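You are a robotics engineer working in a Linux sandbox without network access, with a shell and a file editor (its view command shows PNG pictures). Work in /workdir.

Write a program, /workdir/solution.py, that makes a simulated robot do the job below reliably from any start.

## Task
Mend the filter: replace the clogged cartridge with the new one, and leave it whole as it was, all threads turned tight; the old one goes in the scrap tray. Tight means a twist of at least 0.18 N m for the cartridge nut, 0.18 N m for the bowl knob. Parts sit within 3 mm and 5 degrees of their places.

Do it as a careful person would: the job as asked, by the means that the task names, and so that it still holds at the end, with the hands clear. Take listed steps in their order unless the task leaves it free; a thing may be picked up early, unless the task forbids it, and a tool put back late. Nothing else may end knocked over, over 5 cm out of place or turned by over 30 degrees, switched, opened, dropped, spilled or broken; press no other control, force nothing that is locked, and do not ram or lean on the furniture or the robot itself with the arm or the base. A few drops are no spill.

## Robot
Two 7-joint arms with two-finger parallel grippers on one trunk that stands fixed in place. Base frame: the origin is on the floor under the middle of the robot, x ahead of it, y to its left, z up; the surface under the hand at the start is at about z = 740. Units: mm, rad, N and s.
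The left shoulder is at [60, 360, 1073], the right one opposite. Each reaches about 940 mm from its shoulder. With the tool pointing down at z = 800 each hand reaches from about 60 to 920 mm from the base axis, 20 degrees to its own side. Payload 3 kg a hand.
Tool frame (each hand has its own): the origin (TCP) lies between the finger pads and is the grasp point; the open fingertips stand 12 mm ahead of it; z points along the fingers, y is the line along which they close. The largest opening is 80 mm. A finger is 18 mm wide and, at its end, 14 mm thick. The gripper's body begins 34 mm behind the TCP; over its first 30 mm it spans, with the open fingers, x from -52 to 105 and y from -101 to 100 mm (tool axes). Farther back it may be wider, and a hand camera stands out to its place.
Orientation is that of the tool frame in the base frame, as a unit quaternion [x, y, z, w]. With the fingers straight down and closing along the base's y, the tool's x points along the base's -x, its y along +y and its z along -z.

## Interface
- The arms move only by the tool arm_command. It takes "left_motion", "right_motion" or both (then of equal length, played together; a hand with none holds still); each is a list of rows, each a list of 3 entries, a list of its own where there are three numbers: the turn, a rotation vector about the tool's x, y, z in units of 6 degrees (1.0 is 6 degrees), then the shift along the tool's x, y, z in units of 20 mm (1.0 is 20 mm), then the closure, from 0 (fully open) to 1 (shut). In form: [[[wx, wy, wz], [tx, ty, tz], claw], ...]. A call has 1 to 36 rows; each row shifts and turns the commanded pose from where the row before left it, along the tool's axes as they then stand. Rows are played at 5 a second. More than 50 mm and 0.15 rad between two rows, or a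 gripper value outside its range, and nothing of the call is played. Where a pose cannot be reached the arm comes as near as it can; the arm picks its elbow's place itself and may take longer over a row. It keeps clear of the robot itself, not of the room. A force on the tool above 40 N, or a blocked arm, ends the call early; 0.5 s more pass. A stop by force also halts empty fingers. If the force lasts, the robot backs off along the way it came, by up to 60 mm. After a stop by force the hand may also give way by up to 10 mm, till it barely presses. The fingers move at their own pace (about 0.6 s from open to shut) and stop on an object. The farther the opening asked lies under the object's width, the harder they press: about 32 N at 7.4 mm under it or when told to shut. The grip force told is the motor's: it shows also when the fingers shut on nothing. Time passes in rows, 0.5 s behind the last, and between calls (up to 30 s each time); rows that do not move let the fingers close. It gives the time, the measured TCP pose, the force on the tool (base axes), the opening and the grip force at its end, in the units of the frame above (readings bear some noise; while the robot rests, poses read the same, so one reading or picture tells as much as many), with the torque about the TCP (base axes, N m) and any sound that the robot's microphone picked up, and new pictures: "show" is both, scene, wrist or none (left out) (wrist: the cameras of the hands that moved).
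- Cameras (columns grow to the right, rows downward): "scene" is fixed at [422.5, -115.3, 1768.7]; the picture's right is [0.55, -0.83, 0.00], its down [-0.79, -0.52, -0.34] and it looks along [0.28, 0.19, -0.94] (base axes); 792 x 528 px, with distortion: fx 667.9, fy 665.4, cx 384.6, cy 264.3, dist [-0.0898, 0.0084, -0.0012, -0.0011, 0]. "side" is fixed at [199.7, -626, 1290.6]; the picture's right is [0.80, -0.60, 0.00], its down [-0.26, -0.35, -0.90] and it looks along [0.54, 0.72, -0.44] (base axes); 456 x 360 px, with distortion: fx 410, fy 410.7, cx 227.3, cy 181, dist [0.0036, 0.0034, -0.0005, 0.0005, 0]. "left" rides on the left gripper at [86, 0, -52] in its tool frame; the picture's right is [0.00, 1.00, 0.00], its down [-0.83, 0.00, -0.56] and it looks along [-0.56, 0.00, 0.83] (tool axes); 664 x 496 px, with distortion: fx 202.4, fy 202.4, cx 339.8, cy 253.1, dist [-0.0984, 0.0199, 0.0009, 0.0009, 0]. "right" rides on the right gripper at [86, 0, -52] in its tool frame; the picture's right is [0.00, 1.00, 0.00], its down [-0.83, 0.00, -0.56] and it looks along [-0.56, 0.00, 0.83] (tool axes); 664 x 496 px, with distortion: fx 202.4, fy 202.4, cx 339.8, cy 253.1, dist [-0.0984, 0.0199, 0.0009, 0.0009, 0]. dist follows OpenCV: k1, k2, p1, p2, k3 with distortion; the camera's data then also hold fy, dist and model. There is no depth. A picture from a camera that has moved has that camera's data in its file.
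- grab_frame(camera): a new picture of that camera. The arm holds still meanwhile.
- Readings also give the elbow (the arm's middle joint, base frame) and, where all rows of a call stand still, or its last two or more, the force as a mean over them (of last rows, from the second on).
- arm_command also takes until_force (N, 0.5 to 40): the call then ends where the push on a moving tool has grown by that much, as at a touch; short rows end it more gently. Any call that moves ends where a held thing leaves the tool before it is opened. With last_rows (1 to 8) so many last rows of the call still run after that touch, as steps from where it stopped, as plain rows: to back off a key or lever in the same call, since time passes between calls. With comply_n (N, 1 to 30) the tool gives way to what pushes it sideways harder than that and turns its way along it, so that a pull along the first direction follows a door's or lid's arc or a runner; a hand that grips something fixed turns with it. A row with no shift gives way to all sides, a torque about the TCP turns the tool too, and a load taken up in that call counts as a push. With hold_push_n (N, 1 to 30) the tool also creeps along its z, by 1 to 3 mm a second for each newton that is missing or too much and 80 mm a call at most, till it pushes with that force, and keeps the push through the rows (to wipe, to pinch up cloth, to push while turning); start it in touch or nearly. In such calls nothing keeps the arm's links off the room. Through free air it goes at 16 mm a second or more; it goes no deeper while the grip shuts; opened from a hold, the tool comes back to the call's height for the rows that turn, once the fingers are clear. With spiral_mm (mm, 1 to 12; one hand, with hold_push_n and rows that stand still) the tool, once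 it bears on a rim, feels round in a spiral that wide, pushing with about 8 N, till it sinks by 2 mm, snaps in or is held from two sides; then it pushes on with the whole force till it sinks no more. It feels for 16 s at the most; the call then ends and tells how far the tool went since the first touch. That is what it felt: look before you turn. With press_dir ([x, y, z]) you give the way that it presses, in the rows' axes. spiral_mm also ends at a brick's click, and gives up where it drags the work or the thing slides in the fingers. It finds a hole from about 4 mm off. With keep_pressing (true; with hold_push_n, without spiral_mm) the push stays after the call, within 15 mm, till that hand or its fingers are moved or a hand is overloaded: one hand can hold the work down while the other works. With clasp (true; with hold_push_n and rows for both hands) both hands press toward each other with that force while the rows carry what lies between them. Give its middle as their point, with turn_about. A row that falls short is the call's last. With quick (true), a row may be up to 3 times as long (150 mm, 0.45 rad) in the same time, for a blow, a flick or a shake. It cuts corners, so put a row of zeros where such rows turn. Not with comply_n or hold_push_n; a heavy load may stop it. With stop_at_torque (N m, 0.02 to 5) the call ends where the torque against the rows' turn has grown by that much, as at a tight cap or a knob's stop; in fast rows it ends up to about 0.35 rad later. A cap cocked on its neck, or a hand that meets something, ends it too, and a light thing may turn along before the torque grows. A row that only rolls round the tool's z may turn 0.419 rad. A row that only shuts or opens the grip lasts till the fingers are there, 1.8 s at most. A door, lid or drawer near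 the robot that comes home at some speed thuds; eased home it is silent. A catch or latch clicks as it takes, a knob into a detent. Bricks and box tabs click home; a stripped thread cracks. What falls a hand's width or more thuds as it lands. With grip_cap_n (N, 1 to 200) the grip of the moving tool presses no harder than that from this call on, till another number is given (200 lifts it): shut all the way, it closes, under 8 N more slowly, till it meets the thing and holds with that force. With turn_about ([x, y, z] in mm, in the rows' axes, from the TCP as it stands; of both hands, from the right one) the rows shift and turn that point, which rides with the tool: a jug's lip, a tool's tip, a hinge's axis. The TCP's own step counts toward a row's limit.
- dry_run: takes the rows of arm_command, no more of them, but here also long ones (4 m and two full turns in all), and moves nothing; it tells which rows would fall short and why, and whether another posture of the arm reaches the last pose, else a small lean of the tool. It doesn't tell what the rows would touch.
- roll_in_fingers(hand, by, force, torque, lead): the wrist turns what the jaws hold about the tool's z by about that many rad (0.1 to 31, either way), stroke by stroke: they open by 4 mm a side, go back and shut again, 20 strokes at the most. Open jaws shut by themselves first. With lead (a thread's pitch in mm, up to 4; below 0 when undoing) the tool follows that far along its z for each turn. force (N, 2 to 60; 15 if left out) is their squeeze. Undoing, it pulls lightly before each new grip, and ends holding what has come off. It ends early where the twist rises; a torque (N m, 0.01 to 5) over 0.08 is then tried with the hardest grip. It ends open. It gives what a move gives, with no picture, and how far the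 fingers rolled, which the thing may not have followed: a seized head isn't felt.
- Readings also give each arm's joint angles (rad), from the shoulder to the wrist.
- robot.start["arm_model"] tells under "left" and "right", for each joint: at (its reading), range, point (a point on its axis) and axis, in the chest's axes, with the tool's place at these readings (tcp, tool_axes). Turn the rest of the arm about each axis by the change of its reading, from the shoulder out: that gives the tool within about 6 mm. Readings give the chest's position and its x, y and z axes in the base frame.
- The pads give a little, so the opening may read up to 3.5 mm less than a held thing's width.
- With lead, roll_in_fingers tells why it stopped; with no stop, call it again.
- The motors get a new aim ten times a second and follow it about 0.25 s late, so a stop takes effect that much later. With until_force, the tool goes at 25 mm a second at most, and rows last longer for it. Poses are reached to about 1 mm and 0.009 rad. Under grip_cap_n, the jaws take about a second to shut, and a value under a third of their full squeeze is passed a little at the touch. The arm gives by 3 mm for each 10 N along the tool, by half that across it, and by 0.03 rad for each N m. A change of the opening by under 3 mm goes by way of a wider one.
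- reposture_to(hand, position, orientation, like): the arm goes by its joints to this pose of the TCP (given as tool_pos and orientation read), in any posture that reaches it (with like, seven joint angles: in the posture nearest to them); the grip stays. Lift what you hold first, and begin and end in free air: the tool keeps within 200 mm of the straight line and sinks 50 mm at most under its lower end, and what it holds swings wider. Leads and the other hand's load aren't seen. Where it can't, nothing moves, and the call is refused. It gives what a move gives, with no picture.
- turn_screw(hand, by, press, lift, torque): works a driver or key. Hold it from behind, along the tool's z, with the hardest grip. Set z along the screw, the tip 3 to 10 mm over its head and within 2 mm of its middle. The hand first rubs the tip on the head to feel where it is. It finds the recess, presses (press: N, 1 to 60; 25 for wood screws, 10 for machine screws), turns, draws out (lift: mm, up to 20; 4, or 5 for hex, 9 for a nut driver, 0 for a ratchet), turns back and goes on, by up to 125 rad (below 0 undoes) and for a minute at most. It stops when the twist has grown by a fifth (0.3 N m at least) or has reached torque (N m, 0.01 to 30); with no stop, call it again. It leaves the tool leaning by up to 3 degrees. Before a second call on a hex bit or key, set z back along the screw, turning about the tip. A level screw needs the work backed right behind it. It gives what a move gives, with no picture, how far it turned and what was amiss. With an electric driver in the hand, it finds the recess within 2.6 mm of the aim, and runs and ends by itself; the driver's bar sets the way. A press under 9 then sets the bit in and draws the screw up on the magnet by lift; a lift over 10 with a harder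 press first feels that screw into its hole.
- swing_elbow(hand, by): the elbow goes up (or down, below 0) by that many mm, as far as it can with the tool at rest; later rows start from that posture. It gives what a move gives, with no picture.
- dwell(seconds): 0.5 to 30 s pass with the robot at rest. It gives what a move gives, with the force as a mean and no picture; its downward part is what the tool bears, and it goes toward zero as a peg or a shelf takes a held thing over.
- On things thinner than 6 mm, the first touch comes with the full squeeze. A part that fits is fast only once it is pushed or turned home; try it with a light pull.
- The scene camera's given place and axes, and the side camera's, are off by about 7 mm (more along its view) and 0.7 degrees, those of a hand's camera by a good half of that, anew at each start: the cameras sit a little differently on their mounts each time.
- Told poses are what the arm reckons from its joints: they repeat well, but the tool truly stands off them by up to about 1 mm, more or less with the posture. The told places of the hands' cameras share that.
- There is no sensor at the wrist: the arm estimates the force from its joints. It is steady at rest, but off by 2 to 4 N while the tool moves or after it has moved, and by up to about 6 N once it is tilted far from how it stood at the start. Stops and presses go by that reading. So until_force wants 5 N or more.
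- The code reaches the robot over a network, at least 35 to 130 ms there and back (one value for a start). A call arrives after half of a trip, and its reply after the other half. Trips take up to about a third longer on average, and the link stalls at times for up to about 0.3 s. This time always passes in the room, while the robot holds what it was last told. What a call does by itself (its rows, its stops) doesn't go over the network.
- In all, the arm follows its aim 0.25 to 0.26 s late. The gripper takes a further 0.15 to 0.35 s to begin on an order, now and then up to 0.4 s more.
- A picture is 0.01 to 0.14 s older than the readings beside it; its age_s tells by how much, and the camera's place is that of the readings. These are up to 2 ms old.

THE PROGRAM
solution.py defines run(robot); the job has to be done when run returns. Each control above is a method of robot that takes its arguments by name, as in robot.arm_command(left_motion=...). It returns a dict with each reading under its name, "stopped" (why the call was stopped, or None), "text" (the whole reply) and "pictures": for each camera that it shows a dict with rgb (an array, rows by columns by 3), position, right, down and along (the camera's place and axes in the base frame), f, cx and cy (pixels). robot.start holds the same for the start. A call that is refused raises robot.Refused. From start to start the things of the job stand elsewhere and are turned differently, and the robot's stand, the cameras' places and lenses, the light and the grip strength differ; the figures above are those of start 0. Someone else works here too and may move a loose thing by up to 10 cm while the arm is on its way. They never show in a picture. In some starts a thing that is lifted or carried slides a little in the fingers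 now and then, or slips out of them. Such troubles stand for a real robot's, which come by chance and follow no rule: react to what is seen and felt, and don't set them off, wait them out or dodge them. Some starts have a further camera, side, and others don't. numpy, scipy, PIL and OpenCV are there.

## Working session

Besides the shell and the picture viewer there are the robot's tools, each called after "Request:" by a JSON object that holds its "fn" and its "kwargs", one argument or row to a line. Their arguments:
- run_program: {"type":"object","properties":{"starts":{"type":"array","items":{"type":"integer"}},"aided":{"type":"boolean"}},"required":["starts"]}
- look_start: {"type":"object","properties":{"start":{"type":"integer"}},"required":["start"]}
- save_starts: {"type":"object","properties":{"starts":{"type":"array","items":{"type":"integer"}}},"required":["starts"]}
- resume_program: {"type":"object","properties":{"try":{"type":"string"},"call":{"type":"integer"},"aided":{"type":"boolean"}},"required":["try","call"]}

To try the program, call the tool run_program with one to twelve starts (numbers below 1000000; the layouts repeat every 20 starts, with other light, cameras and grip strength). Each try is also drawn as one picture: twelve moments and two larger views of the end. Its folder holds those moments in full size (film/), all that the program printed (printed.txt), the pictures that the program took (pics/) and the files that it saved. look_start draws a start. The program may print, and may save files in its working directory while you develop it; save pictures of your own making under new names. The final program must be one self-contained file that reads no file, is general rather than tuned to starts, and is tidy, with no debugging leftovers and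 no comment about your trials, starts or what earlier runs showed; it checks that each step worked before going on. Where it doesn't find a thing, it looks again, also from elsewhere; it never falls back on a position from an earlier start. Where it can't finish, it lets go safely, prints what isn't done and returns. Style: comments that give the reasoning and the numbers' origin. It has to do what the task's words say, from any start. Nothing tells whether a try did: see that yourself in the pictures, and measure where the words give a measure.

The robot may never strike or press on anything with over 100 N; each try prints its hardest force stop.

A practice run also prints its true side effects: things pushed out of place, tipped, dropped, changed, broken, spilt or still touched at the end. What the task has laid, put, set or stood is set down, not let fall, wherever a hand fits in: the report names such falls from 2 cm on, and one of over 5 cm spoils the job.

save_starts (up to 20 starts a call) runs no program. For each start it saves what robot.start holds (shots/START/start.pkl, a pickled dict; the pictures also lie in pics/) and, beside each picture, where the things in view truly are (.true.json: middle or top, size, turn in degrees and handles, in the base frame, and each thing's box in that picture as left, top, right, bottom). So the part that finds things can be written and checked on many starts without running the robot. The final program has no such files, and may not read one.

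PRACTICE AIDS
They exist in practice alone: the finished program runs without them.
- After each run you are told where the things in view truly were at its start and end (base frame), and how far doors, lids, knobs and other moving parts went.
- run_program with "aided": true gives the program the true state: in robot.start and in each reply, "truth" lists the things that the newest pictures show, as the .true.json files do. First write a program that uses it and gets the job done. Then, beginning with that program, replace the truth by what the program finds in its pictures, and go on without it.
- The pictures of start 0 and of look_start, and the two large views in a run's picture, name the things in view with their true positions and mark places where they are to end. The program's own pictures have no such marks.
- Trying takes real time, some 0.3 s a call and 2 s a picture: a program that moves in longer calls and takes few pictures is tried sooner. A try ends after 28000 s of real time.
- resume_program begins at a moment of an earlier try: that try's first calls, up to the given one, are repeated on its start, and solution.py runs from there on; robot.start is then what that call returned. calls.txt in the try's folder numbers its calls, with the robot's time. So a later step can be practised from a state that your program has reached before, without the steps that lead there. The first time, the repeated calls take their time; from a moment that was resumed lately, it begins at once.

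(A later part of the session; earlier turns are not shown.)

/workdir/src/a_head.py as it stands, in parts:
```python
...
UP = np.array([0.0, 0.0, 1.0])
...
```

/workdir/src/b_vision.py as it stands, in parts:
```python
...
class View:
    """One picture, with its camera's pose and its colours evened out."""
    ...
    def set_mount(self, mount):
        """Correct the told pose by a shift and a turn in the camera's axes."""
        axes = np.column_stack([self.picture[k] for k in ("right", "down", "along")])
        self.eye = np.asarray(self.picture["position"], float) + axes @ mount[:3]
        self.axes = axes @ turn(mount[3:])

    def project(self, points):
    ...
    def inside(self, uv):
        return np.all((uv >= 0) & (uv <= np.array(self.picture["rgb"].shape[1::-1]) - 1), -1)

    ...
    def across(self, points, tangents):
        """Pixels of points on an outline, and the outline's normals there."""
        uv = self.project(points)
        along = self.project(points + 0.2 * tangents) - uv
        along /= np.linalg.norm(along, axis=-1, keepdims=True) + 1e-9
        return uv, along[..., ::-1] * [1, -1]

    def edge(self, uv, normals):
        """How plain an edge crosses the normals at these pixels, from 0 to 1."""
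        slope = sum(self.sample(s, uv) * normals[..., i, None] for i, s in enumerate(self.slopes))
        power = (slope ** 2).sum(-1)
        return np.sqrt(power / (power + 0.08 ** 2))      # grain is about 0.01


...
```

View /workdir/v/m.png

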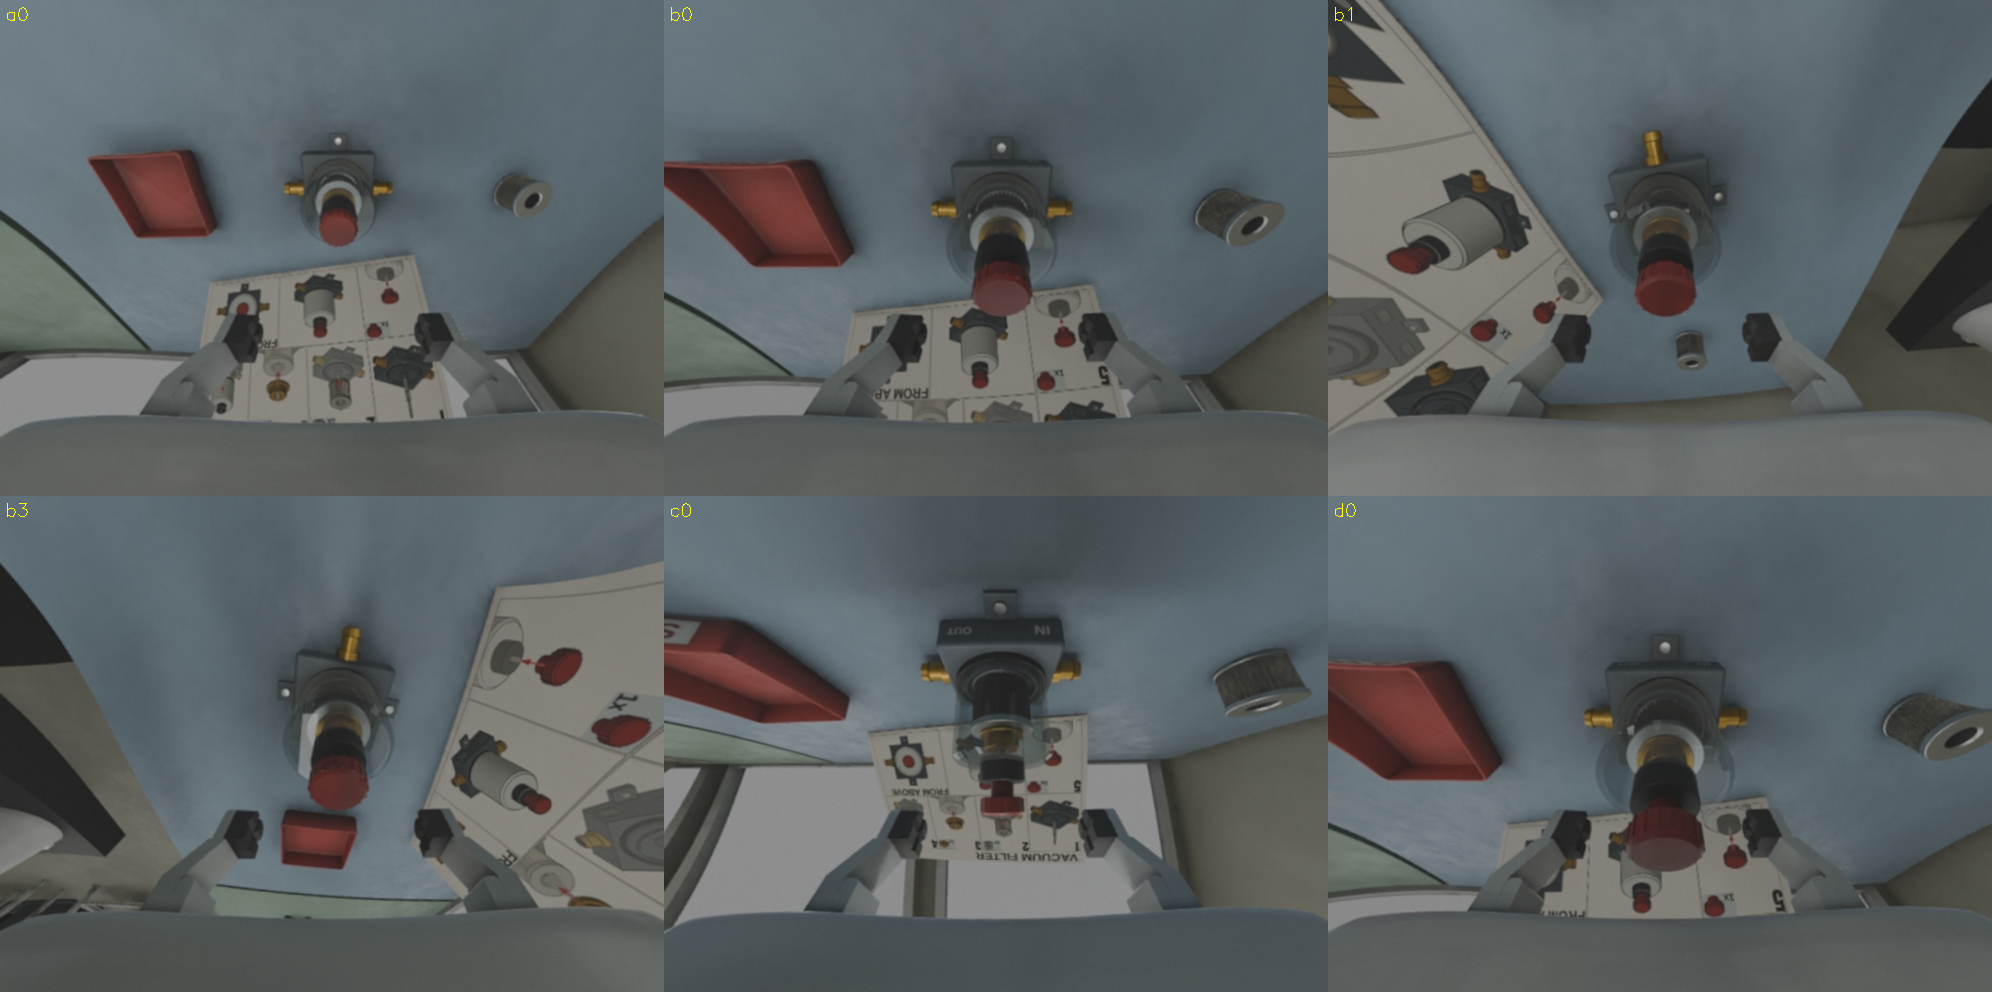

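```bash
cd /workdir; cat > tv3.py <<'EOF'
import pickle,json,glob,time
exec(open('src/a_head.py').read()+open('src/b_vision.py').read())
np.set_printoptions(precision=3,suppress=True,linewidth=150)
L=lambda f:pickle.load(open(f,'rb'))
fs=sorted(glob.glob('runs/00[2456]_start0/*.pkl'))
obs=[]
for f in fs:
    d=L(f)
    if d['pic']['rgb'].shape[1]!=664: continue
    v=View(d['pic'])
    g=cv2.GaussianBlur(d['pic']['rgb'].astype('f4').mean(2),(0,0),0.8)
    for k,b in enumerate([(700-62,20,746),(762,20,746)]):
        b=np.array(b,float); uv=v.project(b[None])[0]
        if not v.inside(uv): continue
        rad=3.5*202/((b-v.eye)@v.axes[:,2])
        dog=cv2.GaussianBlur(g,(0,0),rad*0.6)-cv2.GaussianBlur(g,(0,0),rad*1.3)
        x,y=np.round(uv).astype(int); w=9
        if x<w or y<w: continue
        sub=dog[y-w:y+w+1,x-w:x+w+1]
        if sub.max()<10: continue
        m=np.maximum(sub-0.5*sub.max(),0); lab,n=ndimage.label(m>0)
        if n!=1 or m[0].any() or m[-1].any() or m[:,0].any() or m[:,-1].any(): continue
        cy,cx=ndimage.center_of_mass(m)
        obs.append((f,v,k,np.array([x-w+cx,y-w+cy])))
print(len(obs))
def res(x):
    r=[]
    for f,v,k,uv in obs:
        v.set_mount(x[:6]); r.append(v.project(np.array([[x[6]+(2*k-1)*x[8],x[7],x[9]]]))[0]-uv)
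    return np.concatenate(r)
o=least_squares(res,[0,0,0,0,0,0,700,20,62,746],loss='cauchy',f_scale=0.5,x_scale=[1,1,1,.003,.003,.003,1,1,1,1])
print(o.x)
r=res(o.x).reshape(-1,2)
for (f,v,k,uv),e in zip(obs,r): print(f[5:],k,uv,e,v.eye)
print(np.sqrt(np.diag(np.linalg.inv(o.jac.T@o.jac)))*0.3)
EOF
python3 tv3.py
```

```text
45
[  0.178   1.181  -1.28   -0.002   0.007   0.006 699.548  19.755  62.513 746.995]
002_start0/a0.pkl 0 [337.731 140.346] [-0.004  0.177] [ 613.257   20.18  1053.922]
002_start0/b0.pkl 0 [337.055 146.712] [-0.063 -0.35 ] [613.755  20.478 973.123]
002_start0/b1.pkl 0 [389.601 195.821] [1.707 0.291] [685.371 -64.415 972.822]
002_start0/b1.pkl 1 [285.281 213.756] [ 1.126 -0.245] [685.371 -64.415 972.822]
002_start0/b2.pkl 0 [335.256 146.275] [0.312 0.003] [612.85   21.67  973.424]
002_start0/b3.pkl 0 [285.729 196.167] [-1.086 -0.068] [685.629 103.772 974.62 ]
002_start0/b3.pkl 1 [389.105 213.384] [-0.218  0.068] [685.629 103.772 974.62 ]
002_start0/c0.pkl 0 [335.838 111.154] [ 0.031 -0.161] [528.889  20.169 885.985]
002_start0/d0.pkl 0 [336.897 149.921] [-0.01   0.173] [613.749  20.982 937.323]
002_start0/d1.pkl 0 [338.011 149.885] [-0.189  0.11 ] [613.85   20.485 937.423]
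002_start0/e0.pkl 1 [340.191 154.631] [0.278 0.173] [785.314  19.497 939.915]
002_start0/e1.pkl 1 [393.805 189.742] [ 0.257 -0.054] [742.024  93.957 943.416]
004_start0/f1.pkl 0 [336.897 144.449] [ 0.129 -0.108] [613.955  19.272 993.023]
004_start0/g0.pkl 0 [336.284 148.834] [0.182 0.321] [613.758  19.769 953.323]
004_start0/g1.pkl 0 [338.146 154.618] [-0.037 -0.289] [613.45   19.58  915.723]
004_start0/g2.pkl 0 [338.217 154.258] [-0.126 -0.069] [613.348  19.277 916.024]
004_start0/g3.pkl 0 [337.945 139.835] [-0.165 -0.076] [ 613.151   19.579 1053.023]
004_start0/h0.pkl 0 [336.052 130.454] [ 0.172 -0.439] [528.448  20.773 895.671]
004_start0/h1.pkl 0 [336.308 149.944] [-0.211  0.12 ] [613.061  20.468 953.423]
004_start0/h2.pkl 0 [338.821 153.988] [-0.28  -0.125] [614.252  19.482 913.523]
004_start0/h3.pkl 0 [338.014 158.458] [-0.278  0.098] [613.552  20.082 896.423]
004_start0/h4.pkl 0 [338.041 158.554] [-0.345  0.011] [613.552  20.082 896.523]
005_start0/e.pkl 1 [326.018 160.96 ] [-0.187  0.831] [785.716   7.456 898.121]
005_start0/e0.pkl 1 [406.132 204.322] [-0.123  0.005] [740.534  96.386 901.322]
005_start0/e1.pkl 1 [405.143 200.88 ] [-0.003  0.127] [740.234  95.596 903.523]
005_start0/e2.pkl 0 [281.064 258.415] [ 0.861 -1.525] [739.825  96.499 910.624]
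005_start0/e2.pkl 1 [402.159 198.977] [ 0.094 -0.07 ] [739.825  96.499 910.624]
005_start0/f0.pkl 0 [294.674 227.587] [-0.491  0.13 ] [741.146  96.493 972.523]
005_start0/f0.pkl 1 [387.595 179.863] [0.548 0.164] [741.146  96.493 972.523]
005_start0/f1.pkl 0 [336.481 144.306] [ 0.093 -0.03 ] [613.847  20.878 982.024]
005_start0/f2.pkl 0 [195.194 405.435] [2.497 0.37 ] [393.555 170.076 817.723]
005_start0/g0.pkl 0 [336.7   151.335] [-0.343  0.313] [613.454  20.975 933.323]
005_start0/g1.pkl 0 [337.204 157.771] [0.011 0.545] [613.353  19.977 899.223]
005_start0/g2.pkl 0 [336.566 130.265] [ 0.183 -0.591] [528.347  20.88  895.97 ]
006_start0/a0.pkl 0 [287.153 307.143] [-0.796  0.132] [689.902   4.118 951.431]
006_start0/a0.pkl 1 [389.426 240.655] [0.053 0.053] [689.902   4.118 951.431]
006_start0/a1.pkl 1 [403.324 276.759] [ 0.035 -0.755] [711.497  37.721 908.831]
006_start0/a10.pkl 1 [179.265 216.116] [-0.216 -0.07 ] [ 726.415 -254.386 1028.834]
006_start0/a11.pkl 0 [336.37  153.538] [1.008 0.839] [614.054  19.472 913.623]
006_start0/a11.pkl 1 [334.784 279.171] [ 3.308 -0.57 ] [614.054  19.472 913.623]
006_start0/a4.pkl 1 [403.22  276.836] [-0.016 -0.835] [711.496  37.62  908.93 ]
006_start0/a5.pkl 1 [373.723 283.232] [ 0.335 -0.183] [ 711.384   39.03  1039.236]
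006_start0/a6.pkl 0 [300.169 196.271] [ 0.688 -5.724] [497.453 167.568 876.183]
006_start0/a7.pkl 1 [179.779 215.575] [-0.693 -0.025] [ 726.517 -251.381 1028.539]
006_start0/a8.pkl 1 [ 49.522 156.043] [ 0.119 -0.104] [ 727.315 -253.988  883.233]
[0.309 0.325 0.323 0.001 0.002 0.001 0.074 0.084 0.178 0.269]
```

```bash
cd /workdir; cat > tv4.py <<'EOF'
import pickle,json,glob,time,sys
exec(open('src/a_head.py').read()+open('src/b_vision.py').read())
np.set_printoptions(precision=3,suppress=True)
L=lambda f:pickle.load(open('runs/'+f+'.pkl','rb'))
m=np.array([0.178,1.181,-1.28,-0.002,0.007,0.006])
S=np.array([699.55,19.75,0])
# (r,z) edge accumulators: for each circle, mean edge over the near half / far half
def acc(files,c,zr,rr):
    out=[]
    for half in (1,-1):
        A=0
        for f in files:
            v=View(L(f)['pic'],m)
            a0=math.atan2(*(v.eye-c)[1::-1]); ang=a0+np.linspace(-1.3,1.3,40)+(0 if half>0 else np.pi)
            o=np.column_stack([np.cos(ang),np.sin(ang),0*ang])
            R,Z=np.meshgrid(rr,zr)
            P=c+R.reshape(-1,1,1)*o+Z.reshape(-1,1,1)*UP
            E=np.concatenate([v.edge(*v.across(p,np.cross(UP,o))).mean(1) for p in np.array_split(P,8)])
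            A=A+E.reshape(R.shape)/len(files)
        out.append(A)
    return out
def top(A,zr,rr,n=10):
    c=np.argwhere(A==ndimage.maximum_filter(A,9)); c=sorted(map(tuple,c),key=lambda k:-A[k])[:n]
    return [(round(float(rr[j]),2),round(float(zr[i]),2),round(float(A[i,j]),2)) for i,j in c]
rr=np.arange(2,50,.25)
for name,files,zr in [('whole',['002_start0/'+i for i in ['b0','b1','b2','b3','c0','d0','d1']],np.arange(815,900,.25)),
  ('bowl',['004_start0/'+i for i in ['g0','g1']],np.arange(765,880,.25)),
  ('nut',['004_start0/'+i for i in ['h0','h1','h2','h3']],np.arange(765,880,.25)),
  ('cart',['005_start0/g0','005_start0/g1','005_start0/g2','006_start0/a0','006_start0/a1'],np.arange(765,880,.25))]:
    A=acc(files,S,zr,rr)
    print(name,'near',top(A[0],zr,rr)); print('   far',top(A[1],zr,rr))
ims=[]
for f,c in [('002_start0/c0',S),('004_start0/h0',S),('005_start0/g2',S)]:
    v=View(L(f)['pic'],m)
    Y,Z=np.meshgrid(np.arange(-50,50,1/6),np.arange(900,760,-1/6))
    im=cv2.remap(v.picture['rgb'][:,:,::-1],v.project(np.dstack([0*Y+c[0],Y+c[1],Z])).astype('f4'),None,cv2.INTER_CUBIC)
    im=(255*(im/255.)**0.6).astype('u1')
    for z in range(900,760,-10): cv2.line(im,(0,(900-z)*6),(600,(900-z)*6),(0,200,0),1); cv2.putText(im,str(z),(0,(900-z)*6+12),0,0.4,(0,255,255))
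    for y in range(0,600,60): cv2.line(im,(y,0),(y,900),(0,200,0),1)
    ims.append(im)
cv2.imwrite('v/a.png',np.hstack(ims))
EOF
python3 tv4.py
```

```text
whole near [(17.0, 880.25, 0.82), (19.25, 823.25, 0.79), (19.0, 850.5, 0.78), (18.0, 847.25, 0.76), (27.25, 821.5, 0.76), (26.5, 816.75, 0.75), (20.5, 827.75, 0.72), (8.5, 867.0, 0.7), (6.25, 864.0, 0.67), (13.0, 872.75, 0.62)]
   far [(14.5, 894.0, 0.85), (2.0, 854.25, 0.46), (28.5, 821.5, 0.44), (8.75, 845.5, 0.41), (22.0, 827.5, 0.4), (33.5, 877.5, 0.39), (2.0, 815.0, 0.39), (22.25, 853.25, 0.38), (12.5, 863.75, 0.37), (21.0, 862.75, 0.37)]
bowl near [(27.5, 823.5, 0.77), (18.5, 847.75, 0.75), (20.0, 825.0, 0.74), (26.5, 817.25, 0.73), (19.25, 852.0, 0.73), (2.25, 878.75, 0.71), (3.25, 867.25, 0.7), (19.25, 868.5, 0.63), (25.5, 781.25, 0.6), (43.5, 773.0, 0.59)]
   far [(3.0, 877.0, 0.81), (17.0, 868.5, 0.79), (2.0, 879.25, 0.75), (2.0, 779.5, 0.45), (2.0, 864.5, 0.44), (23.75, 813.25, 0.44), (31.0, 861.0, 0.42), (29.0, 858.25, 0.4), (33.75, 803.75, 0.39), (33.5, 806.75, 0.39)]
nut near [(19.0, 823.5, 0.91), (3.5, 838.0, 0.89), (26.75, 821.75, 0.84), (25.75, 815.5, 0.82), (13.25, 837.75, 0.82), (42.0, 771.0, 0.79), (24.75, 777.0, 0.76), (15.25, 815.0, 0.71), (11.75, 820.0, 0.69), (11.75, 807.0, 0.69)]
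   far [(14.75, 838.75, 0.81), (2.0, 835.0, 0.75), (5.25, 839.75, 0.65), (5.75, 838.5, 0.65), (4.5, 831.75, 0.65), (2.75, 874.75, 0.64), (27.5, 823.0, 0.62), (2.0, 801.75, 0.61), (21.75, 824.5, 0.61), (20.25, 827.75, 0.61)]
cart near [(11.75, 822.75, 0.93), (27.0, 822.0, 0.88), (42.0, 770.75, 0.81), (27.5, 817.75, 0.81), (4.5, 818.75, 0.76), (2.25, 808.5, 0.74), (5.25, 822.0, 0.71), (2.75, 812.25, 0.67), (32.25, 779.5, 0.67), (2.75, 814.0, 0.67)]
   far [(27.0, 823.75, 0.67), (13.25, 820.5, 0.66), (5.25, 805.75, 0.63), (6.0, 833.5, 0.59), (2.0, 808.0, 0.58), (13.5, 815.0, 0.56), (2.0, 810.0, 0.55), (2.5, 835.75, 0.54), (6.75, 799.0, 0.53), (16.0, 800.5, 0.53)]
```

View /workdir/v/a.png

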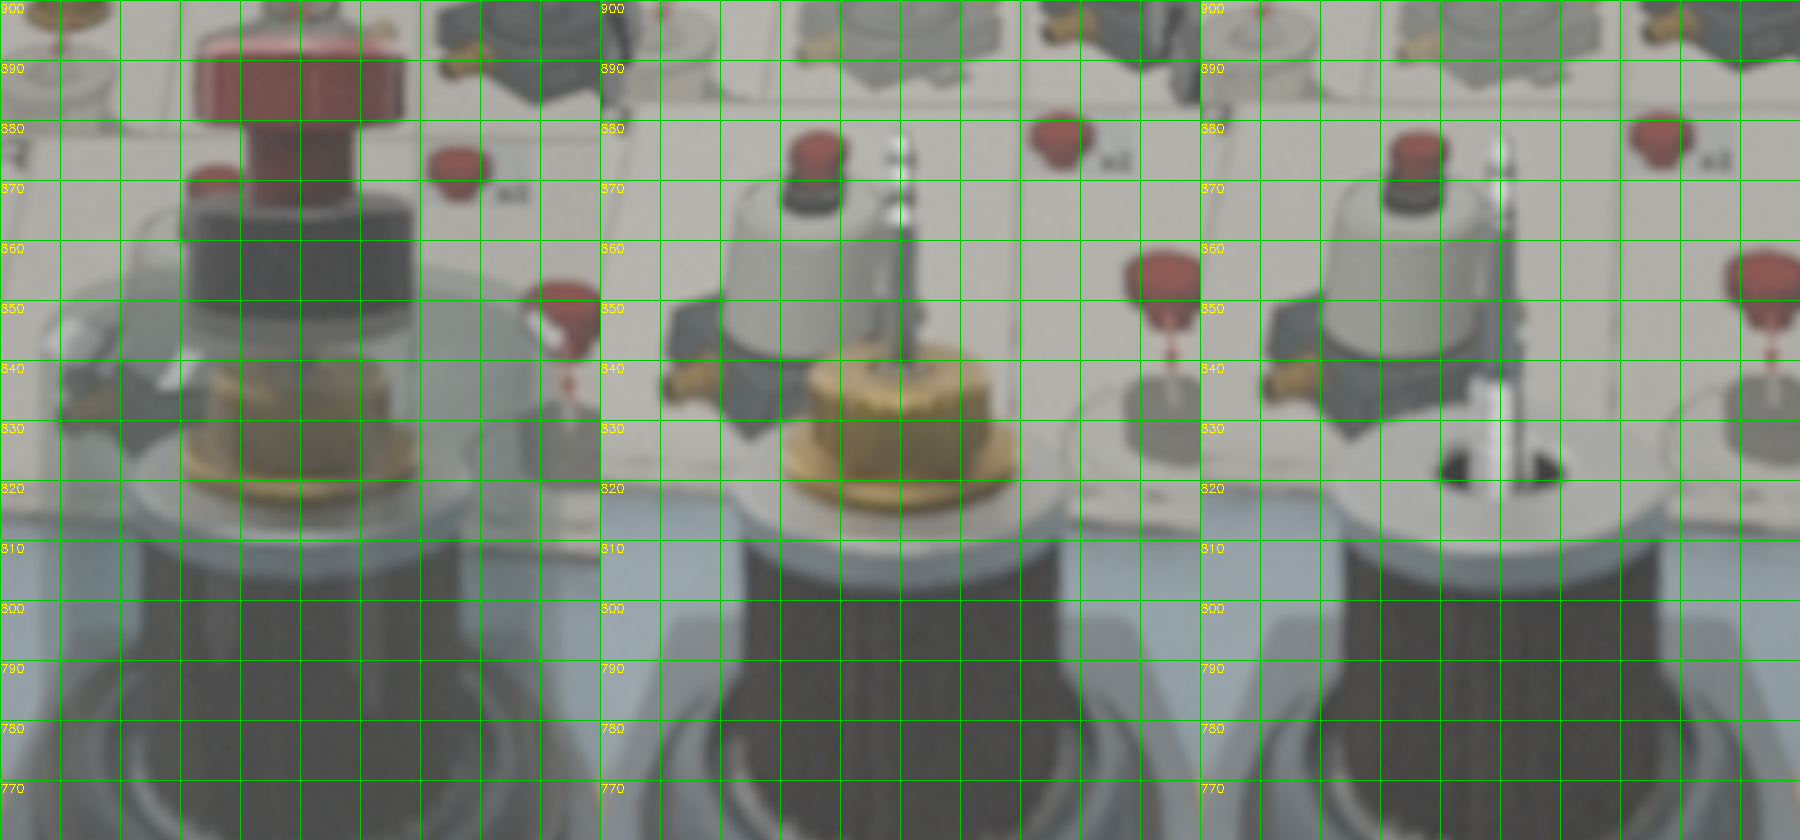

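```bash
cd /workdir; for r in 003 005 006 007; do echo == $r; grep -v '^snap' runs/${r}_start0/printed.txt | cut -c1-330 | head -34; done
```

```text
== 003
[179.5] roll{'by': -31, 'force': 25, 'lead': -1.0}: p [700.3, 19.9, 890.0] rpy [-0.006, 0.013, -2.077] F [-0.8, 0.4, -1.4] M [0.06, -0.03, -0.05] open 51.0 0.0 q7 -3.391 stop None
      > fingers rolled: -12.566 | strokes: 5
[212.3] roll{'by': -31, 'force': 25, 'lead': -1.0}: p [699.9, 20.1, 896.7] rpy [-0.007, 0.009, -2.08] F [0.8, -1.1, -2.9] M [0.31, 0.06, -0.1] open 32.9 24.1 q7 -3.391 stop it has come off its thread and is still held
      > fingers rolled: -6.283 | strokes: 3 | stopped: it has come off its thread and is still held
[213.3] grip: p [699.9, 20.1, 896.6] rpy [-0.007, 0.009, -2.08] F [1.3, -0.8, -2.5] M [0.28, 0.14, -0.06] open 32.8 31.4 q7 -3.391 stop None
[214.7] move[699.9, 20.1, 926.6]: p [699.7, 20.3, 926.7] rpy [-0.007, 0.009, -2.08] F [1.1, -1.0, -1.9] M [0.2, 0.15, 0.06] open 32.8 31.9 q7 -3.402 stop None
[216.5] move[700.0, 20.0, 940.0]: p [700.0, 19.9, 929.5] rpy [-0.007, 0.004, -1.626] F [0.1, -1.6, -0.6] M [0.33, -0.04, -0.15] open 32.8 31.9 q7 -3.644 stop None
      > right hand out of reach, approached as far as the arm can: row 4 (row 4: joint 7 at its end (1 is at the shoulder); short by 1.0 mm and 0.105 rad)
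[217.5] move[540.0, -180.0, 940.0]: p [699.7, 18.4, 929.7] rpy [-0.003, 0.008, -1.619] F [1.6, -1.0, 0.1] M [0.27, 0.04, -0.16] open 32.8 31.8 q7 -3.643 stop None
      > right hand out of reach, approached as far as the arm can: row 1 (row 1: joint 7 at its end (1 is at the shoulder); short by 20.0 mm and 0.122 rad)
[218.3] move[540.0, -180.0, 775.0]: p [698.3, 17.7, 928.8] rpy [-0.003, 0.008, -1.61] F [1.4, -0.3, -1.1] M [0.03, 0.09, -0.19] open 32.8 31.6 q7 -3.644 stop None
      > right hand out of reach, approached as far as the arm can: row 1 (row 1: joint 7 at its end (1 is at the shoulder); short by 23.0 mm and 0.122 rad)
[226.2] move[540.0, -180.0, 750.0]: p [672.5, -10.3, 908.5] rpy [0.02, 0.008, -1.537] F [2.0, 0.9, -1.0] M [0.0, 0.13, -0.11] open 32.8 31.1 q7 -3.641 stop None
[231.6] move[540.0, -180.0, 750.0]: p [654.2, -26.9, 893.0] rpy [0.033, 0.003, -1.493] F [0.7, 0.3, -0.4] M [0.15, 0.12, -0.18] open 32.8 31.4 q7 -3.643 stop None
      > right hand out of reach, approached as far as the arm can: row 24 (row 24: joint 7 at its end (1 is at the shoulder); short by 3.0 mm and 0.035 rad)
[235.1] move[540.0, -180.0, 750.0]: p [640.2, -28.6, 883.1] rpy [0.049, -0.004, -1.455] F [0.1, -0.7, -1.1] M [0.11, 0.01, 0.0] open 32.8 32.4 q7 -3.639 stop None
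      > right hand out of reach, approached as far as the arm can: row 14 (row 14: joint 7 at its end (1 is at the shoulder); short by 4.0 mm and 0.035 rad)
[236.6] grip: p [640.2, -28.5, 883.2] rpy [0.049, -0.004, -1.455] F [-0.1, -0.8, -1.0] M [0.14, 0.01, -0.03] open 55.9 0.1 q7 -3.639 stop None
      > heard: thud
[237.4] move[540.0, -180.0, 800.0]: p [640.2, -28.6, 883.2] rpy [0.049, -0.004, -1.455] F [0.1, -1.0, -1.2] M [0.2, 0.04, -0.04] open 55.9 0.0 q7 -3.639 stop None
      > right hand out of reach, approached as far as the arm can: row 1 (row 1: joint 7 at its end (1 is at the shoulder); short by 18.0 mm and 0.14 rad) | heard: thud
[238.4] move[540.0, -180.0, 930.0]: p [640.2, -28.6, 883.2] rpy [0.049, -0.004, -1.455] F [0.0, -0.9, -1.1] M [0.16, 0.03, -0.05] open 55.9 0.1 q7 -3.639 stop None
      > right hand out of reach, approached as far as the arm can: row 1 (row 1: joint 7 at its end (1 is at the shoulder); short by 17.0 mm and 0.14 rad)
[239.3] move[700.0, 20.0, 930.0]: p [640.2, -28.5, 883.2] rpy [0.049, -0.004, -1.455] F [-0.5, -0.9, -1.3] M [0.22, -0.01, -0.02] open 55.9 0.1 q7 -3.639 stop None
      > right hand out of reach, approached as far as the arm can: row 1 (row 1: joint 7 at its end (1 is at the shoulder); short by 8.0 mm and 0.14 rad)
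[240.1] move[700.0, 20.0, 900.0]: p [640.2, -28.6, 883.2] rpy [0.049, -0.004, -1.455] F [-0.4, -1.5, -1.1] M [0.23, 0.0, 0.01] open 55.9 0.1 q7 -3.639 stop None
      > right hand out of reach, approached as far as the arm can: row 1 (row 1: joint 7 at its end (1 is at the shoulder); short by 7.0 mm and 0.14 rad)
[241.1] move[700.0, 20.0, 863.0]: p [640.2, -28.6, 883.2] rpy [0.049, -0.004, -1.455] F [-0.7, -1.2, -1.2] M [0.24, -0.02, 0.01] open 55.9 0.1 q7 -3.639 stop None
      > right hand out of reach, approached as far as the arm can: row 1 (row 1: joint 7 at its end (1 is at the shoulder); short by 5.0 mm and 0.087 rad)
[242.9] grip: p [640.2, -28.5, 883.2] rpy [0.049, -0.004, -1.455] F [-1.1, -1.6, -1.4] M [0.25, -0.08, -0.02] open 0.0 25.5 q7 -3.639 stop None
== 005
[266.7] grip: p [700.4, 20.1, 843.1] rpy [-0.004, -0.0, -0.002] F [-0.6, -0.2, -0.4] M [-0.02, -0.04, -0.03] open 48.4 0.1 q7 0.588 
[267.6] go[700.0, 20.0, 844.0]: p [699.5, 19.4, 843.9] rpy [-0.004, -0.0, -0.002] F [0.2, 0.1, -2.0] M [0.05, 0.08, -0.04] open 48.4 0.0 q7 0.588 
[268.9] grip: p [699.5, 20.0, 844.0] rpy [-0.002, -0.0, -0.002] F [0.9, 0.3, -2.0] M [0.31, 0.12, -0.03] open 28.4 32.0 q7 0.586 
[279.5] roll{'by': -3, 'force': 32, 'torque': 0.6, 'lead': -1.5}: p [700.9, 20.1, 844.5] rpy [-0.002, 0.002, 3.0] F [0.0, -0.1, -0.6] M [0.19, -0.03, -0.06] open 44.4 0.1 q7 -2.199 
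      > fingers rolled: -3.002 | strokes: 2
[343.3] roll{'by': -31, 'force': 25, 'lead': -1.5}: p [700.5, 20.4, 847.4] rpy [0.001, 0.002, -2.058] F [1.0, -1.3, -1.0] M [0.22, 0.03, -0.15] open 44.2 0.1 q7 -3.386 
      > fingers rolled: -13.788 | strokes: 5
[406.5] roll{'by': -31, 'force': 25, 'lead': -1.5}: p [699.7, 19.5, 850.0] rpy [0.002, -0.004, -2.059] F [1.1, -0.3, -1.7] M [0.29, 0.02, -0.02] open 44.2 0.1 q7 -3.388 
      > fingers rolled: -12.566 | strokes: 5
[466.8] roll{'by': -31, 'force': 25, 'lead': -1.5}: p [699.9, 20.3, 857.2] rpy [0.009, -0.001, -2.059] F [0.3, -0.9, -2.2] M [0.21, 0.09, -0.07] open 28.3 24.0 q7 -3.389 STOP
      > fingers rolled: -12.566 | strokes: 5 | stopped: it has come off its thread and is still held
[467.8] grip: p [699.9, 20.3, 856.8] rpy [0.009, -0.001, -2.059] F [0.2, -0.5, -2.3] M [0.16, 0.11, -0.1] open 28.1 31.6 q7 -3.389 
[470.6] go[700.0, 20.0, 920.0]: p [700.5, 20.4, 919.4] rpy [-0.003, -0.005, -2.059] F [0.6, 0.8, -2.7] M [0.08, -0.01, -0.2] open 28.1 32.3 q7 -3.417 
[477.6] go[700.0, 20.0, 930.0]: p [700.4, 20.9, 928.9] rpy [-0.0, -0.006, 0.002] F [0.1, -1.0, -2.1] M [0.16, -0.03, -0.06] open 28.1 31.8 q7 0.543 
[480.1] go[640.0, -120.0, 930.0]: p [639.3, -118.9, 929.7] rpy [0.004, 0.002, -0.004] F [-0.3, -1.0, -2.3] M [0.21, -0.07, -0.04] open 28.1 31.3 q7 0.391 
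[482.9] go[540.0, 120.0, 930.0]: p [540.2, 118.8, 930.1] rpy [0.002, 0.004, 0.004] F [0.0, 0.6, -1.5] M [-0.02, 0.01, -0.13] open 28.1 31.2 q7 0.815 
[484.1] go[480.0, 170.0, 930.0]: p [480.2, 170.6, 930.0] rpy [-0.002, 0.0, 0.0] F [0.6, -0.1, -0.7] M [0.18, 0.07, -0.05] open 28.1 31.9 q7 0.948 
[486.3] go[480.0, 170.0, 780.0]: p [480.6, 169.1, 779.5] rpy [-0.002, 0.0, 0.0] F [0.6, 0.7, -1.1] M [-0.01, 0.01, -0.05] open 28.1 31.5 q7 0.965 
[488.5] go[480.0, 170.0, 750.0]: p [480.0, 170.2, 764.3] rpy [-0.0, -0.002, 0.002] F [0.3, -0.3, 0.2] M [0.14, -0.03, -0.21] open 28.1 30.6 q7 0.967 STOP
      > stopped in row 8 (right hand): the force on the tool changed by as much as was asked
[490.0] grip: p [480.0, 170.3, 764.3] rpy [-0.0, -0.002, 0.002] F [0.2, -0.2, 0.5] M [0.16, -0.05, -0.2] open 56.1 0.1 q7 0.967 
[490.9] go[480.0, 170.0, 800.0]: p [479.4, 169.2, 799.3] rpy [-0.002, 0.002, -0.006] F [0.0, 1.0, -0.7] M [0.02, -0.05, -0.22] open 56.1 0.0 q7 0.97 
[492.6] go[480.0, 170.0, 930.0]: p [479.6, 169.5, 930.3] rpy [-0.0, -0.002, 0.002] F [-0.1, 1.0, -1.6] M [0.0, -0.03, -0.12] open 79.9 0.1 q7 0.946 
[494.6] go[700.0, 20.0, 930.0]: p [699.8, 20.1, 930.4] rpy [0.002, -0.0, 0.004] F [0.1, 0.5, -1.8] M [-0.05, 0.13, -0.05] open 79.9 0.0 q7 0.55 
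[495.9] go[700.0, 20.0, 880.0]: p [700.0, 20.0, 880.3] rpy [0.0, -0.002, -0.006] F [-0.4, 0.8, 0.3] M [0.09, 0.0, 0.11] open 79.9 0.1 q7 0.564 
[498.1] go[700.0, 20.0, 846.0]: p [700.0, 20.1, 845.9] rpy [-0.0, -0.002, 0.002] F [1.1, -2.3, -0.8] M [0.39, 0.18, 0.02] open 79.9 0.1 q7 0.557 
[499.5] go[700.0, 20.0, 930.0]: p [700.8, 20.3, 929.4] rpy [-0.002, 0.002, 0.002] F [-0.5, 0.6, -1.0] M [-0.01, -0.08, -0.04] open 79.9 0.0 q7 0.553 
[501.3] move[630.0, 20.0, 900.0]: p [629.6, 20.7, 900.4] rpy [0.002, -0.597, -0.007] F [-0.3, 0.8, 0.6] M [-0.21, -0.12, -0.03] open 79.9 0.0 q7 1.274 
== 006
[504.7] go[700.0, 20.0, 950.0]: p [701.1, 19.5, 950.3] rpy [-0.002, -0.002, -3.14] F [0.5, 1.1, -1.7] M [-0.05, -0.01, -0.09] open 79.9 0.1 q7 -2.403 
[507.5] go[673.3, -21.7, 919.5]: p [672.4, -21.4, 919.1] rpy [0.001, 0.781, -2.149] F [1.6, 1.0, -0.2] M [0.14, 0.0, 0.07] open 79.9 0.0 q7 -3.176 
[-0.412, 0.84, 0.848, 1.97, -0.888, -0.005, -3.176] [334.1, -412.2, 1243.1]
[510.1] go[560.0, 150.0, 950.0]: p [559.8, 150.2, 949.7] rpy [0.004, -0.498, -0.6] F [-2.5, -1.0, 2.0] M [0.07, -0.1, 0.15] open 79.9 0.0 q7 -0.785 
[512.0] go[580.0, 110.0, 890.0]: p [580.2, 109.1, 890.3] rpy [-0.005, -0.7, -0.601] F [-1.4, -0.1, 0.7] M [0.01, -0.01, 0.11] open 79.9 0.0 q7 -2.405 
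[513.6] go[677.1, -15.7, 852.4]: p [677.9, -14.9, 852.2] rpy [-0.006, 0.787, -2.143] F [2.4, -1.1, 1.2] M [0.2, 0.06, 0.2] open 79.9 0.2 q7 -3.166 
[516.8] go[700.0, 20.0, 810.0]: p [699.8, 19.1, 810.0] rpy [0.001, 0.789, -2.135] F [0.7, -0.3, 0.1] M [0.08, -0.18, 0.06] open 79.9 0.0 q7 -3.176 
[519.2] grip: p [699.9, 18.9, 810.1] rpy [0.001, 0.789, -2.135] F [1.2, 0.2, -0.4] M [0.14, -0.19, 0.1] open 53.8 32.0 q7 -3.176 
[522.7] go[700.0, 20.0, 940.0]: p [699.7, 19.8, 940.2] rpy [0.011, 0.786, -2.137] F [1.3, 0.7, -1.2] M [0.17, -0.07, 0.0] open 53.8 31.5 q7 -3.208 
[527.1] go[560.0, 250.0, 1000.0]: p [559.3, 249.9, 999.4] rpy [0.002, -0.004, 0.004] F [-1.0, -1.7, 0.7] M [0.08, -0.12, 0.11] open 79.9 0.1 q7 -0.229 
[530.2] go[705.0, -260.0, 930.0]: p [704.5, -257.9, 929.8] rpy [0.002, 0.782, -2.841] F [1.6, -0.5, -0.7] M [0.12, -0.03, 0.27] open 53.8 32.2 q7 -2.876 
[532.3] go[705.0, -260.0, 830.0]: p [704.7, -261.6, 830.2] rpy [0.003, 0.784, -2.841] F [1.0, 0.1, -2.2] M [0.21, -0.02, 0.08] open 53.8 31.7 q7 -2.932 
[535.8] go[705.0, -260.0, 775.0]: p [705.7, -260.1, 784.4] rpy [-0.004, 0.787, -2.843] F [-0.1, -1.4, 1.5] M [0.01, -0.11, 0.14] open 53.8 31.6 q7 -3.229 STOP
      > stopped in row 14 (right hand): the force on the tool changed by as much as was asked
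[537.4] grip: p [704.8, -259.9, 784.4] rpy [-0.004, 0.787, -2.843] F [0.9, -0.7, 0.4] M [0.03, -0.11, 0.18] open 79.8 0.0 q7 -3.196 
[538.8] go[705.0, -260.0, 930.0]: p [704.5, -260.2, 929.3] rpy [-0.005, 0.785, -2.848] F [0.9, -0.3, -0.3] M [0.01, -0.14, 0.21] open 79.8 0.1 q7 -3.044 
[544.8] go[600.0, -260.0, 980.0]: p [600.7, -261.1, 980.6] rpy [0.0, -0.004, -0.002] F [1.8, 1.1, -0.7] M [0.01, 0.3, -0.04] open 79.8 0.2 q7 -0.49 
[547.1] go[700.0, 20.0, 930.0]: p [698.1, 21.4, 928.6] rpy [-0.006, 0.006, 0.002] F [-1.2, 0.8, -0.3] M [-0.15, -0.19, -0.05] open 79.8 0.0 q7 0.096 
[548.1] go[700.0, 20.0, 860.0]: p [700.8, 19.7, 860.5] rpy [0.004, -0.002, 0.002] F [1.7, 0.3, 0.6] M [0.16, 0.19, -0.04] open 79.8 0.0 q7 0.075 
[550.0] go[700.0, 20.0, 950.0]: p [700.1, 20.1, 949.7] rpy [0.0, 0.0, 0.0] F [-1.3, 0.5, -1.8] M [0.04, -0.11, -0.17] open 79.8 0.0 q7 0.168 
[552.9] go[520.0, -360.0, 1000.0]: p [519.0, -359.9, 1000.4] rpy [0.004, -0.0, 0.002] F [1.1, 0.9, -1.8] M [0.18, -0.01, -0.22] open 79.8 0.0 q7 -0.506 
== 007
[557.5] go[680.0, 300.0, 950.0]: p [680.1, 300.4, 949.8] rpy [0.0, -0.002, 3.136] F [-0.6, -1.9, 1.3] M [0.14, 0.01, -0.01] open 79.9 0.1 q7 -3.286 
[559.9] go[702.0, 300.0, 850.0]: p [702.1, 299.7, 850.0] rpy [0.003, 0.665, 3.052] F [-1.9, -0.8, 2.2] M [0.06, -0.15, 0.12] open 79.9 0.1 q7 -3.653 
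[-0.077, 0.597, 0.274, 2.189, 0.489, -0.337, -3.653] [304.1, 356.1, 1289.8]
[564.2] go[702.0, 300.0, 783.0]: p [702.4, 300.6, 784.1] rpy [0.002, 0.663, 3.043] F [-3.0, 0.1, 1.6] M [0.08, -0.22, 0.02] open 79.9 0.0 q7 -3.417 
[-0.033, 0.764, 0.175, 2.138, 0.216, -0.429, -3.417] [337.9, 355.0, 1245.1]
[565.9] grip: p [702.3, 300.6, 783.9] rpy [0.002, 0.663, 3.043] F [-2.1, 0.3, 1.0] M [0.08, -0.2, -0.01] open 54.5 32.1 q7 -3.417 
[567.4] go[702.0, 300.0, 935.0]: p [701.6, 299.5, 934.5] rpy [-0.006, 0.66, 3.038] F [-2.1, 0.0, 1.0] M [0.0, -0.15, -0.03] open 54.5 31.9 q7 -3.218 
[569.6] go[700.0, 20.0, 935.0]: p [699.4, 19.1, 935.0] rpy [0.0, 0.665, 2.435] F [-0.5, 0.4, -0.2] M [0.04, 0.01, 0.02] open 54.5 31.9 q7 -3.288 
[574.8] go[701.5, 20.0, 830.0]: p [701.6, 20.4, 830.2] rpy [0.003, 0.664, 2.447] F [-1.0, -0.8, 0.4] M [0.14, -0.02, 0.22] open 54.5 32.8 q7 -3.245 
[577.6] go[701.5, 20.0, 805.0]: p [700.8, 20.2, 814.1] rpy [0.003, 0.662, 2.448] F [-4.1, -2.1, 1.7] M [0.22, 0.1, 0.27] open 54.5 32.0 q7 -3.238 STOP
      > stopped in row 11 (left hand): the force on the tool changed by as much as was asked
[0.199, 0.838, 0.257, 1.861, -0.278, -0.169, -3.238] [337.9, 282.9, 1224.8]
[579.0] grip: p [701.7, 20.8, 814.0] rpy [-0.007, 0.666, 2.442] F [-2.5, -1.6, 0.1] M [0.14, -0.13, 0.27] open 79.9 0.1 q7 -3.238 
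[581.5] go[673.1, 44.4, 891.2]: p [672.5, 44.5, 891.0] rpy [0.004, 0.666, 2.441] F [-0.9, -0.2, 0.4] M [0.02, -0.09, 0.01] open 79.9 0.0 q7 -3.201 
[584.2] go[550.0, 400.0, 1000.0]: p [550.8, 399.4, 1001.9] rpy [-0.0, 0.004, 3.138] F [-1.1, -0.8, -1.2] M [0.08, -0.31, 0.03] open 79.9 0.0 q7 -3.252 
[588.4] go[480.0, 170.0, 950.0]: p [479.6, 169.8, 950.5] rpy [0.002, -0.004, -0.0] F [0.6, -0.1, 0.0] M [0.2, -0.01, -0.11] open 55.7 0.0 q7 0.398 
[590.0] go[480.0, 170.0, 790.0]: p [479.2, 170.3, 789.9] rpy [0.0, 0.0, 0.0] F [0.5, 0.4, -1.0] M [0.1, 0.09, -0.09] open 55.7 0.1 q7 0.342 
[591.9] go[480.0, 170.0, 760.5]: p [479.6, 170.2, 760.4] rpy [0.0, 0.0, 0.0] F [-0.2, -0.2, -0.5] M [0.12, 0.05, -0.08] open 55.7 0.2 q7 0.337 
[593.7] grip: p [479.8, 169.7, 760.5] rpy [-0.006, 0.004, -0.0] F [-0.5, 0.1, -0.9] M [0.05, -0.01, -0.1] open 28.4 31.9 q7 0.34 
[595.1] go[480.0, 170.0, 920.0]: p [480.1, 168.3, 920.2] rpy [0.006, 0.004, -0.002] F [0.0, -0.4, -1.9] M [0.2, -0.06, -0.01] open 28.4 31.9 q7 0.38 
[597.2] go[700.0, 20.0, 920.0]: p [700.4, 21.5, 920.9] rpy [0.002, -0.006, 0.002] F [0.6, 0.6, -0.5] M [0.04, 0.11, -0.14] open 28.4 32.1 q7 0.129 
[598.0] go[700.0, 20.0, 905.0]: p [699.6, 19.9, 904.3] rpy [-0.004, 0.002, 0.002] F [-0.6, -0.6, -1.1] M [0.15, 0.0, -0.11] open 28.4 32.3 q7 0.129 
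[600.8] go[700.0, 20.0, 865.0]: p [700.4, 19.5, 865.6] rpy [-0.004, 0.002, 0.002] F [-0.2, 1.8, -2.0] M [0.03, -0.09, -0.04] open 28.4 32.1 q7 0.117 
[605.7] go[700.0, 20.0, 840.0]: p [699.8, 20.1, 848.5] rpy [0.004, 0.002, 0.002] F [0.5, 0.8, 1.0] M [0.02, 0.04, -0.11] open 28.4 31.8 q7 0.112 STOP
      > stopped in row 21 (right hand): the force on the tool changed by as much as was asked
[622.6] roll{'by': 3, 'force': 25, 'lead': 1}: p [700.1, 19.9, 848.5] rpy [0.007, 0.008, -0.909] F [1.1, 0.5, -0.7] M [0.1, 0.24, -0.06] open 44.5 0.0 q7 1.103 
      > fingers rolled: 3.002 | strokes: 3
[685.7] roll{'by': 31, 'force': 25, 'lead': 1, 'torque': 0.3}: p [699.5, 20.4, 846.2] rpy [0.013, 0.007, -1.624] F [1.0, 1.4, -0.5] M [-0.09, 0.03, -0.25] open 44.2 0.2 q7 2.005 
      > fingers rolled: 16.406 | strokes: 6
[748.7] roll{'by': 31, 'force': 25, 'lead': 1, 'torque': 0.3}: p [700.0, 20.5, 845.1] rpy [0.014, 0.002, -1.463] F [0.9, 1.5, -1.3] M [0.12, 0.0, -0.05] open 44.2 0.0 q7 1.89 
      > fingers rolled: 15.533 | strokes: 6
[784.7] roll{'by': 31, 'force': 25, 'lead': 1, 'torque': 0.3}: p [700.3, 19.8, 845.0] rpy [-0.001, 0.009, 2.024] F [0.8, 1.4, 0.7] M [-0.13, 0.15, -0.11] open 43.5 0.0 q7 -1.309 STOP
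      > fingers rolled: 3.752 | strokes: 4 | stopped: the twist at the wrist rose to the torque asked for
```

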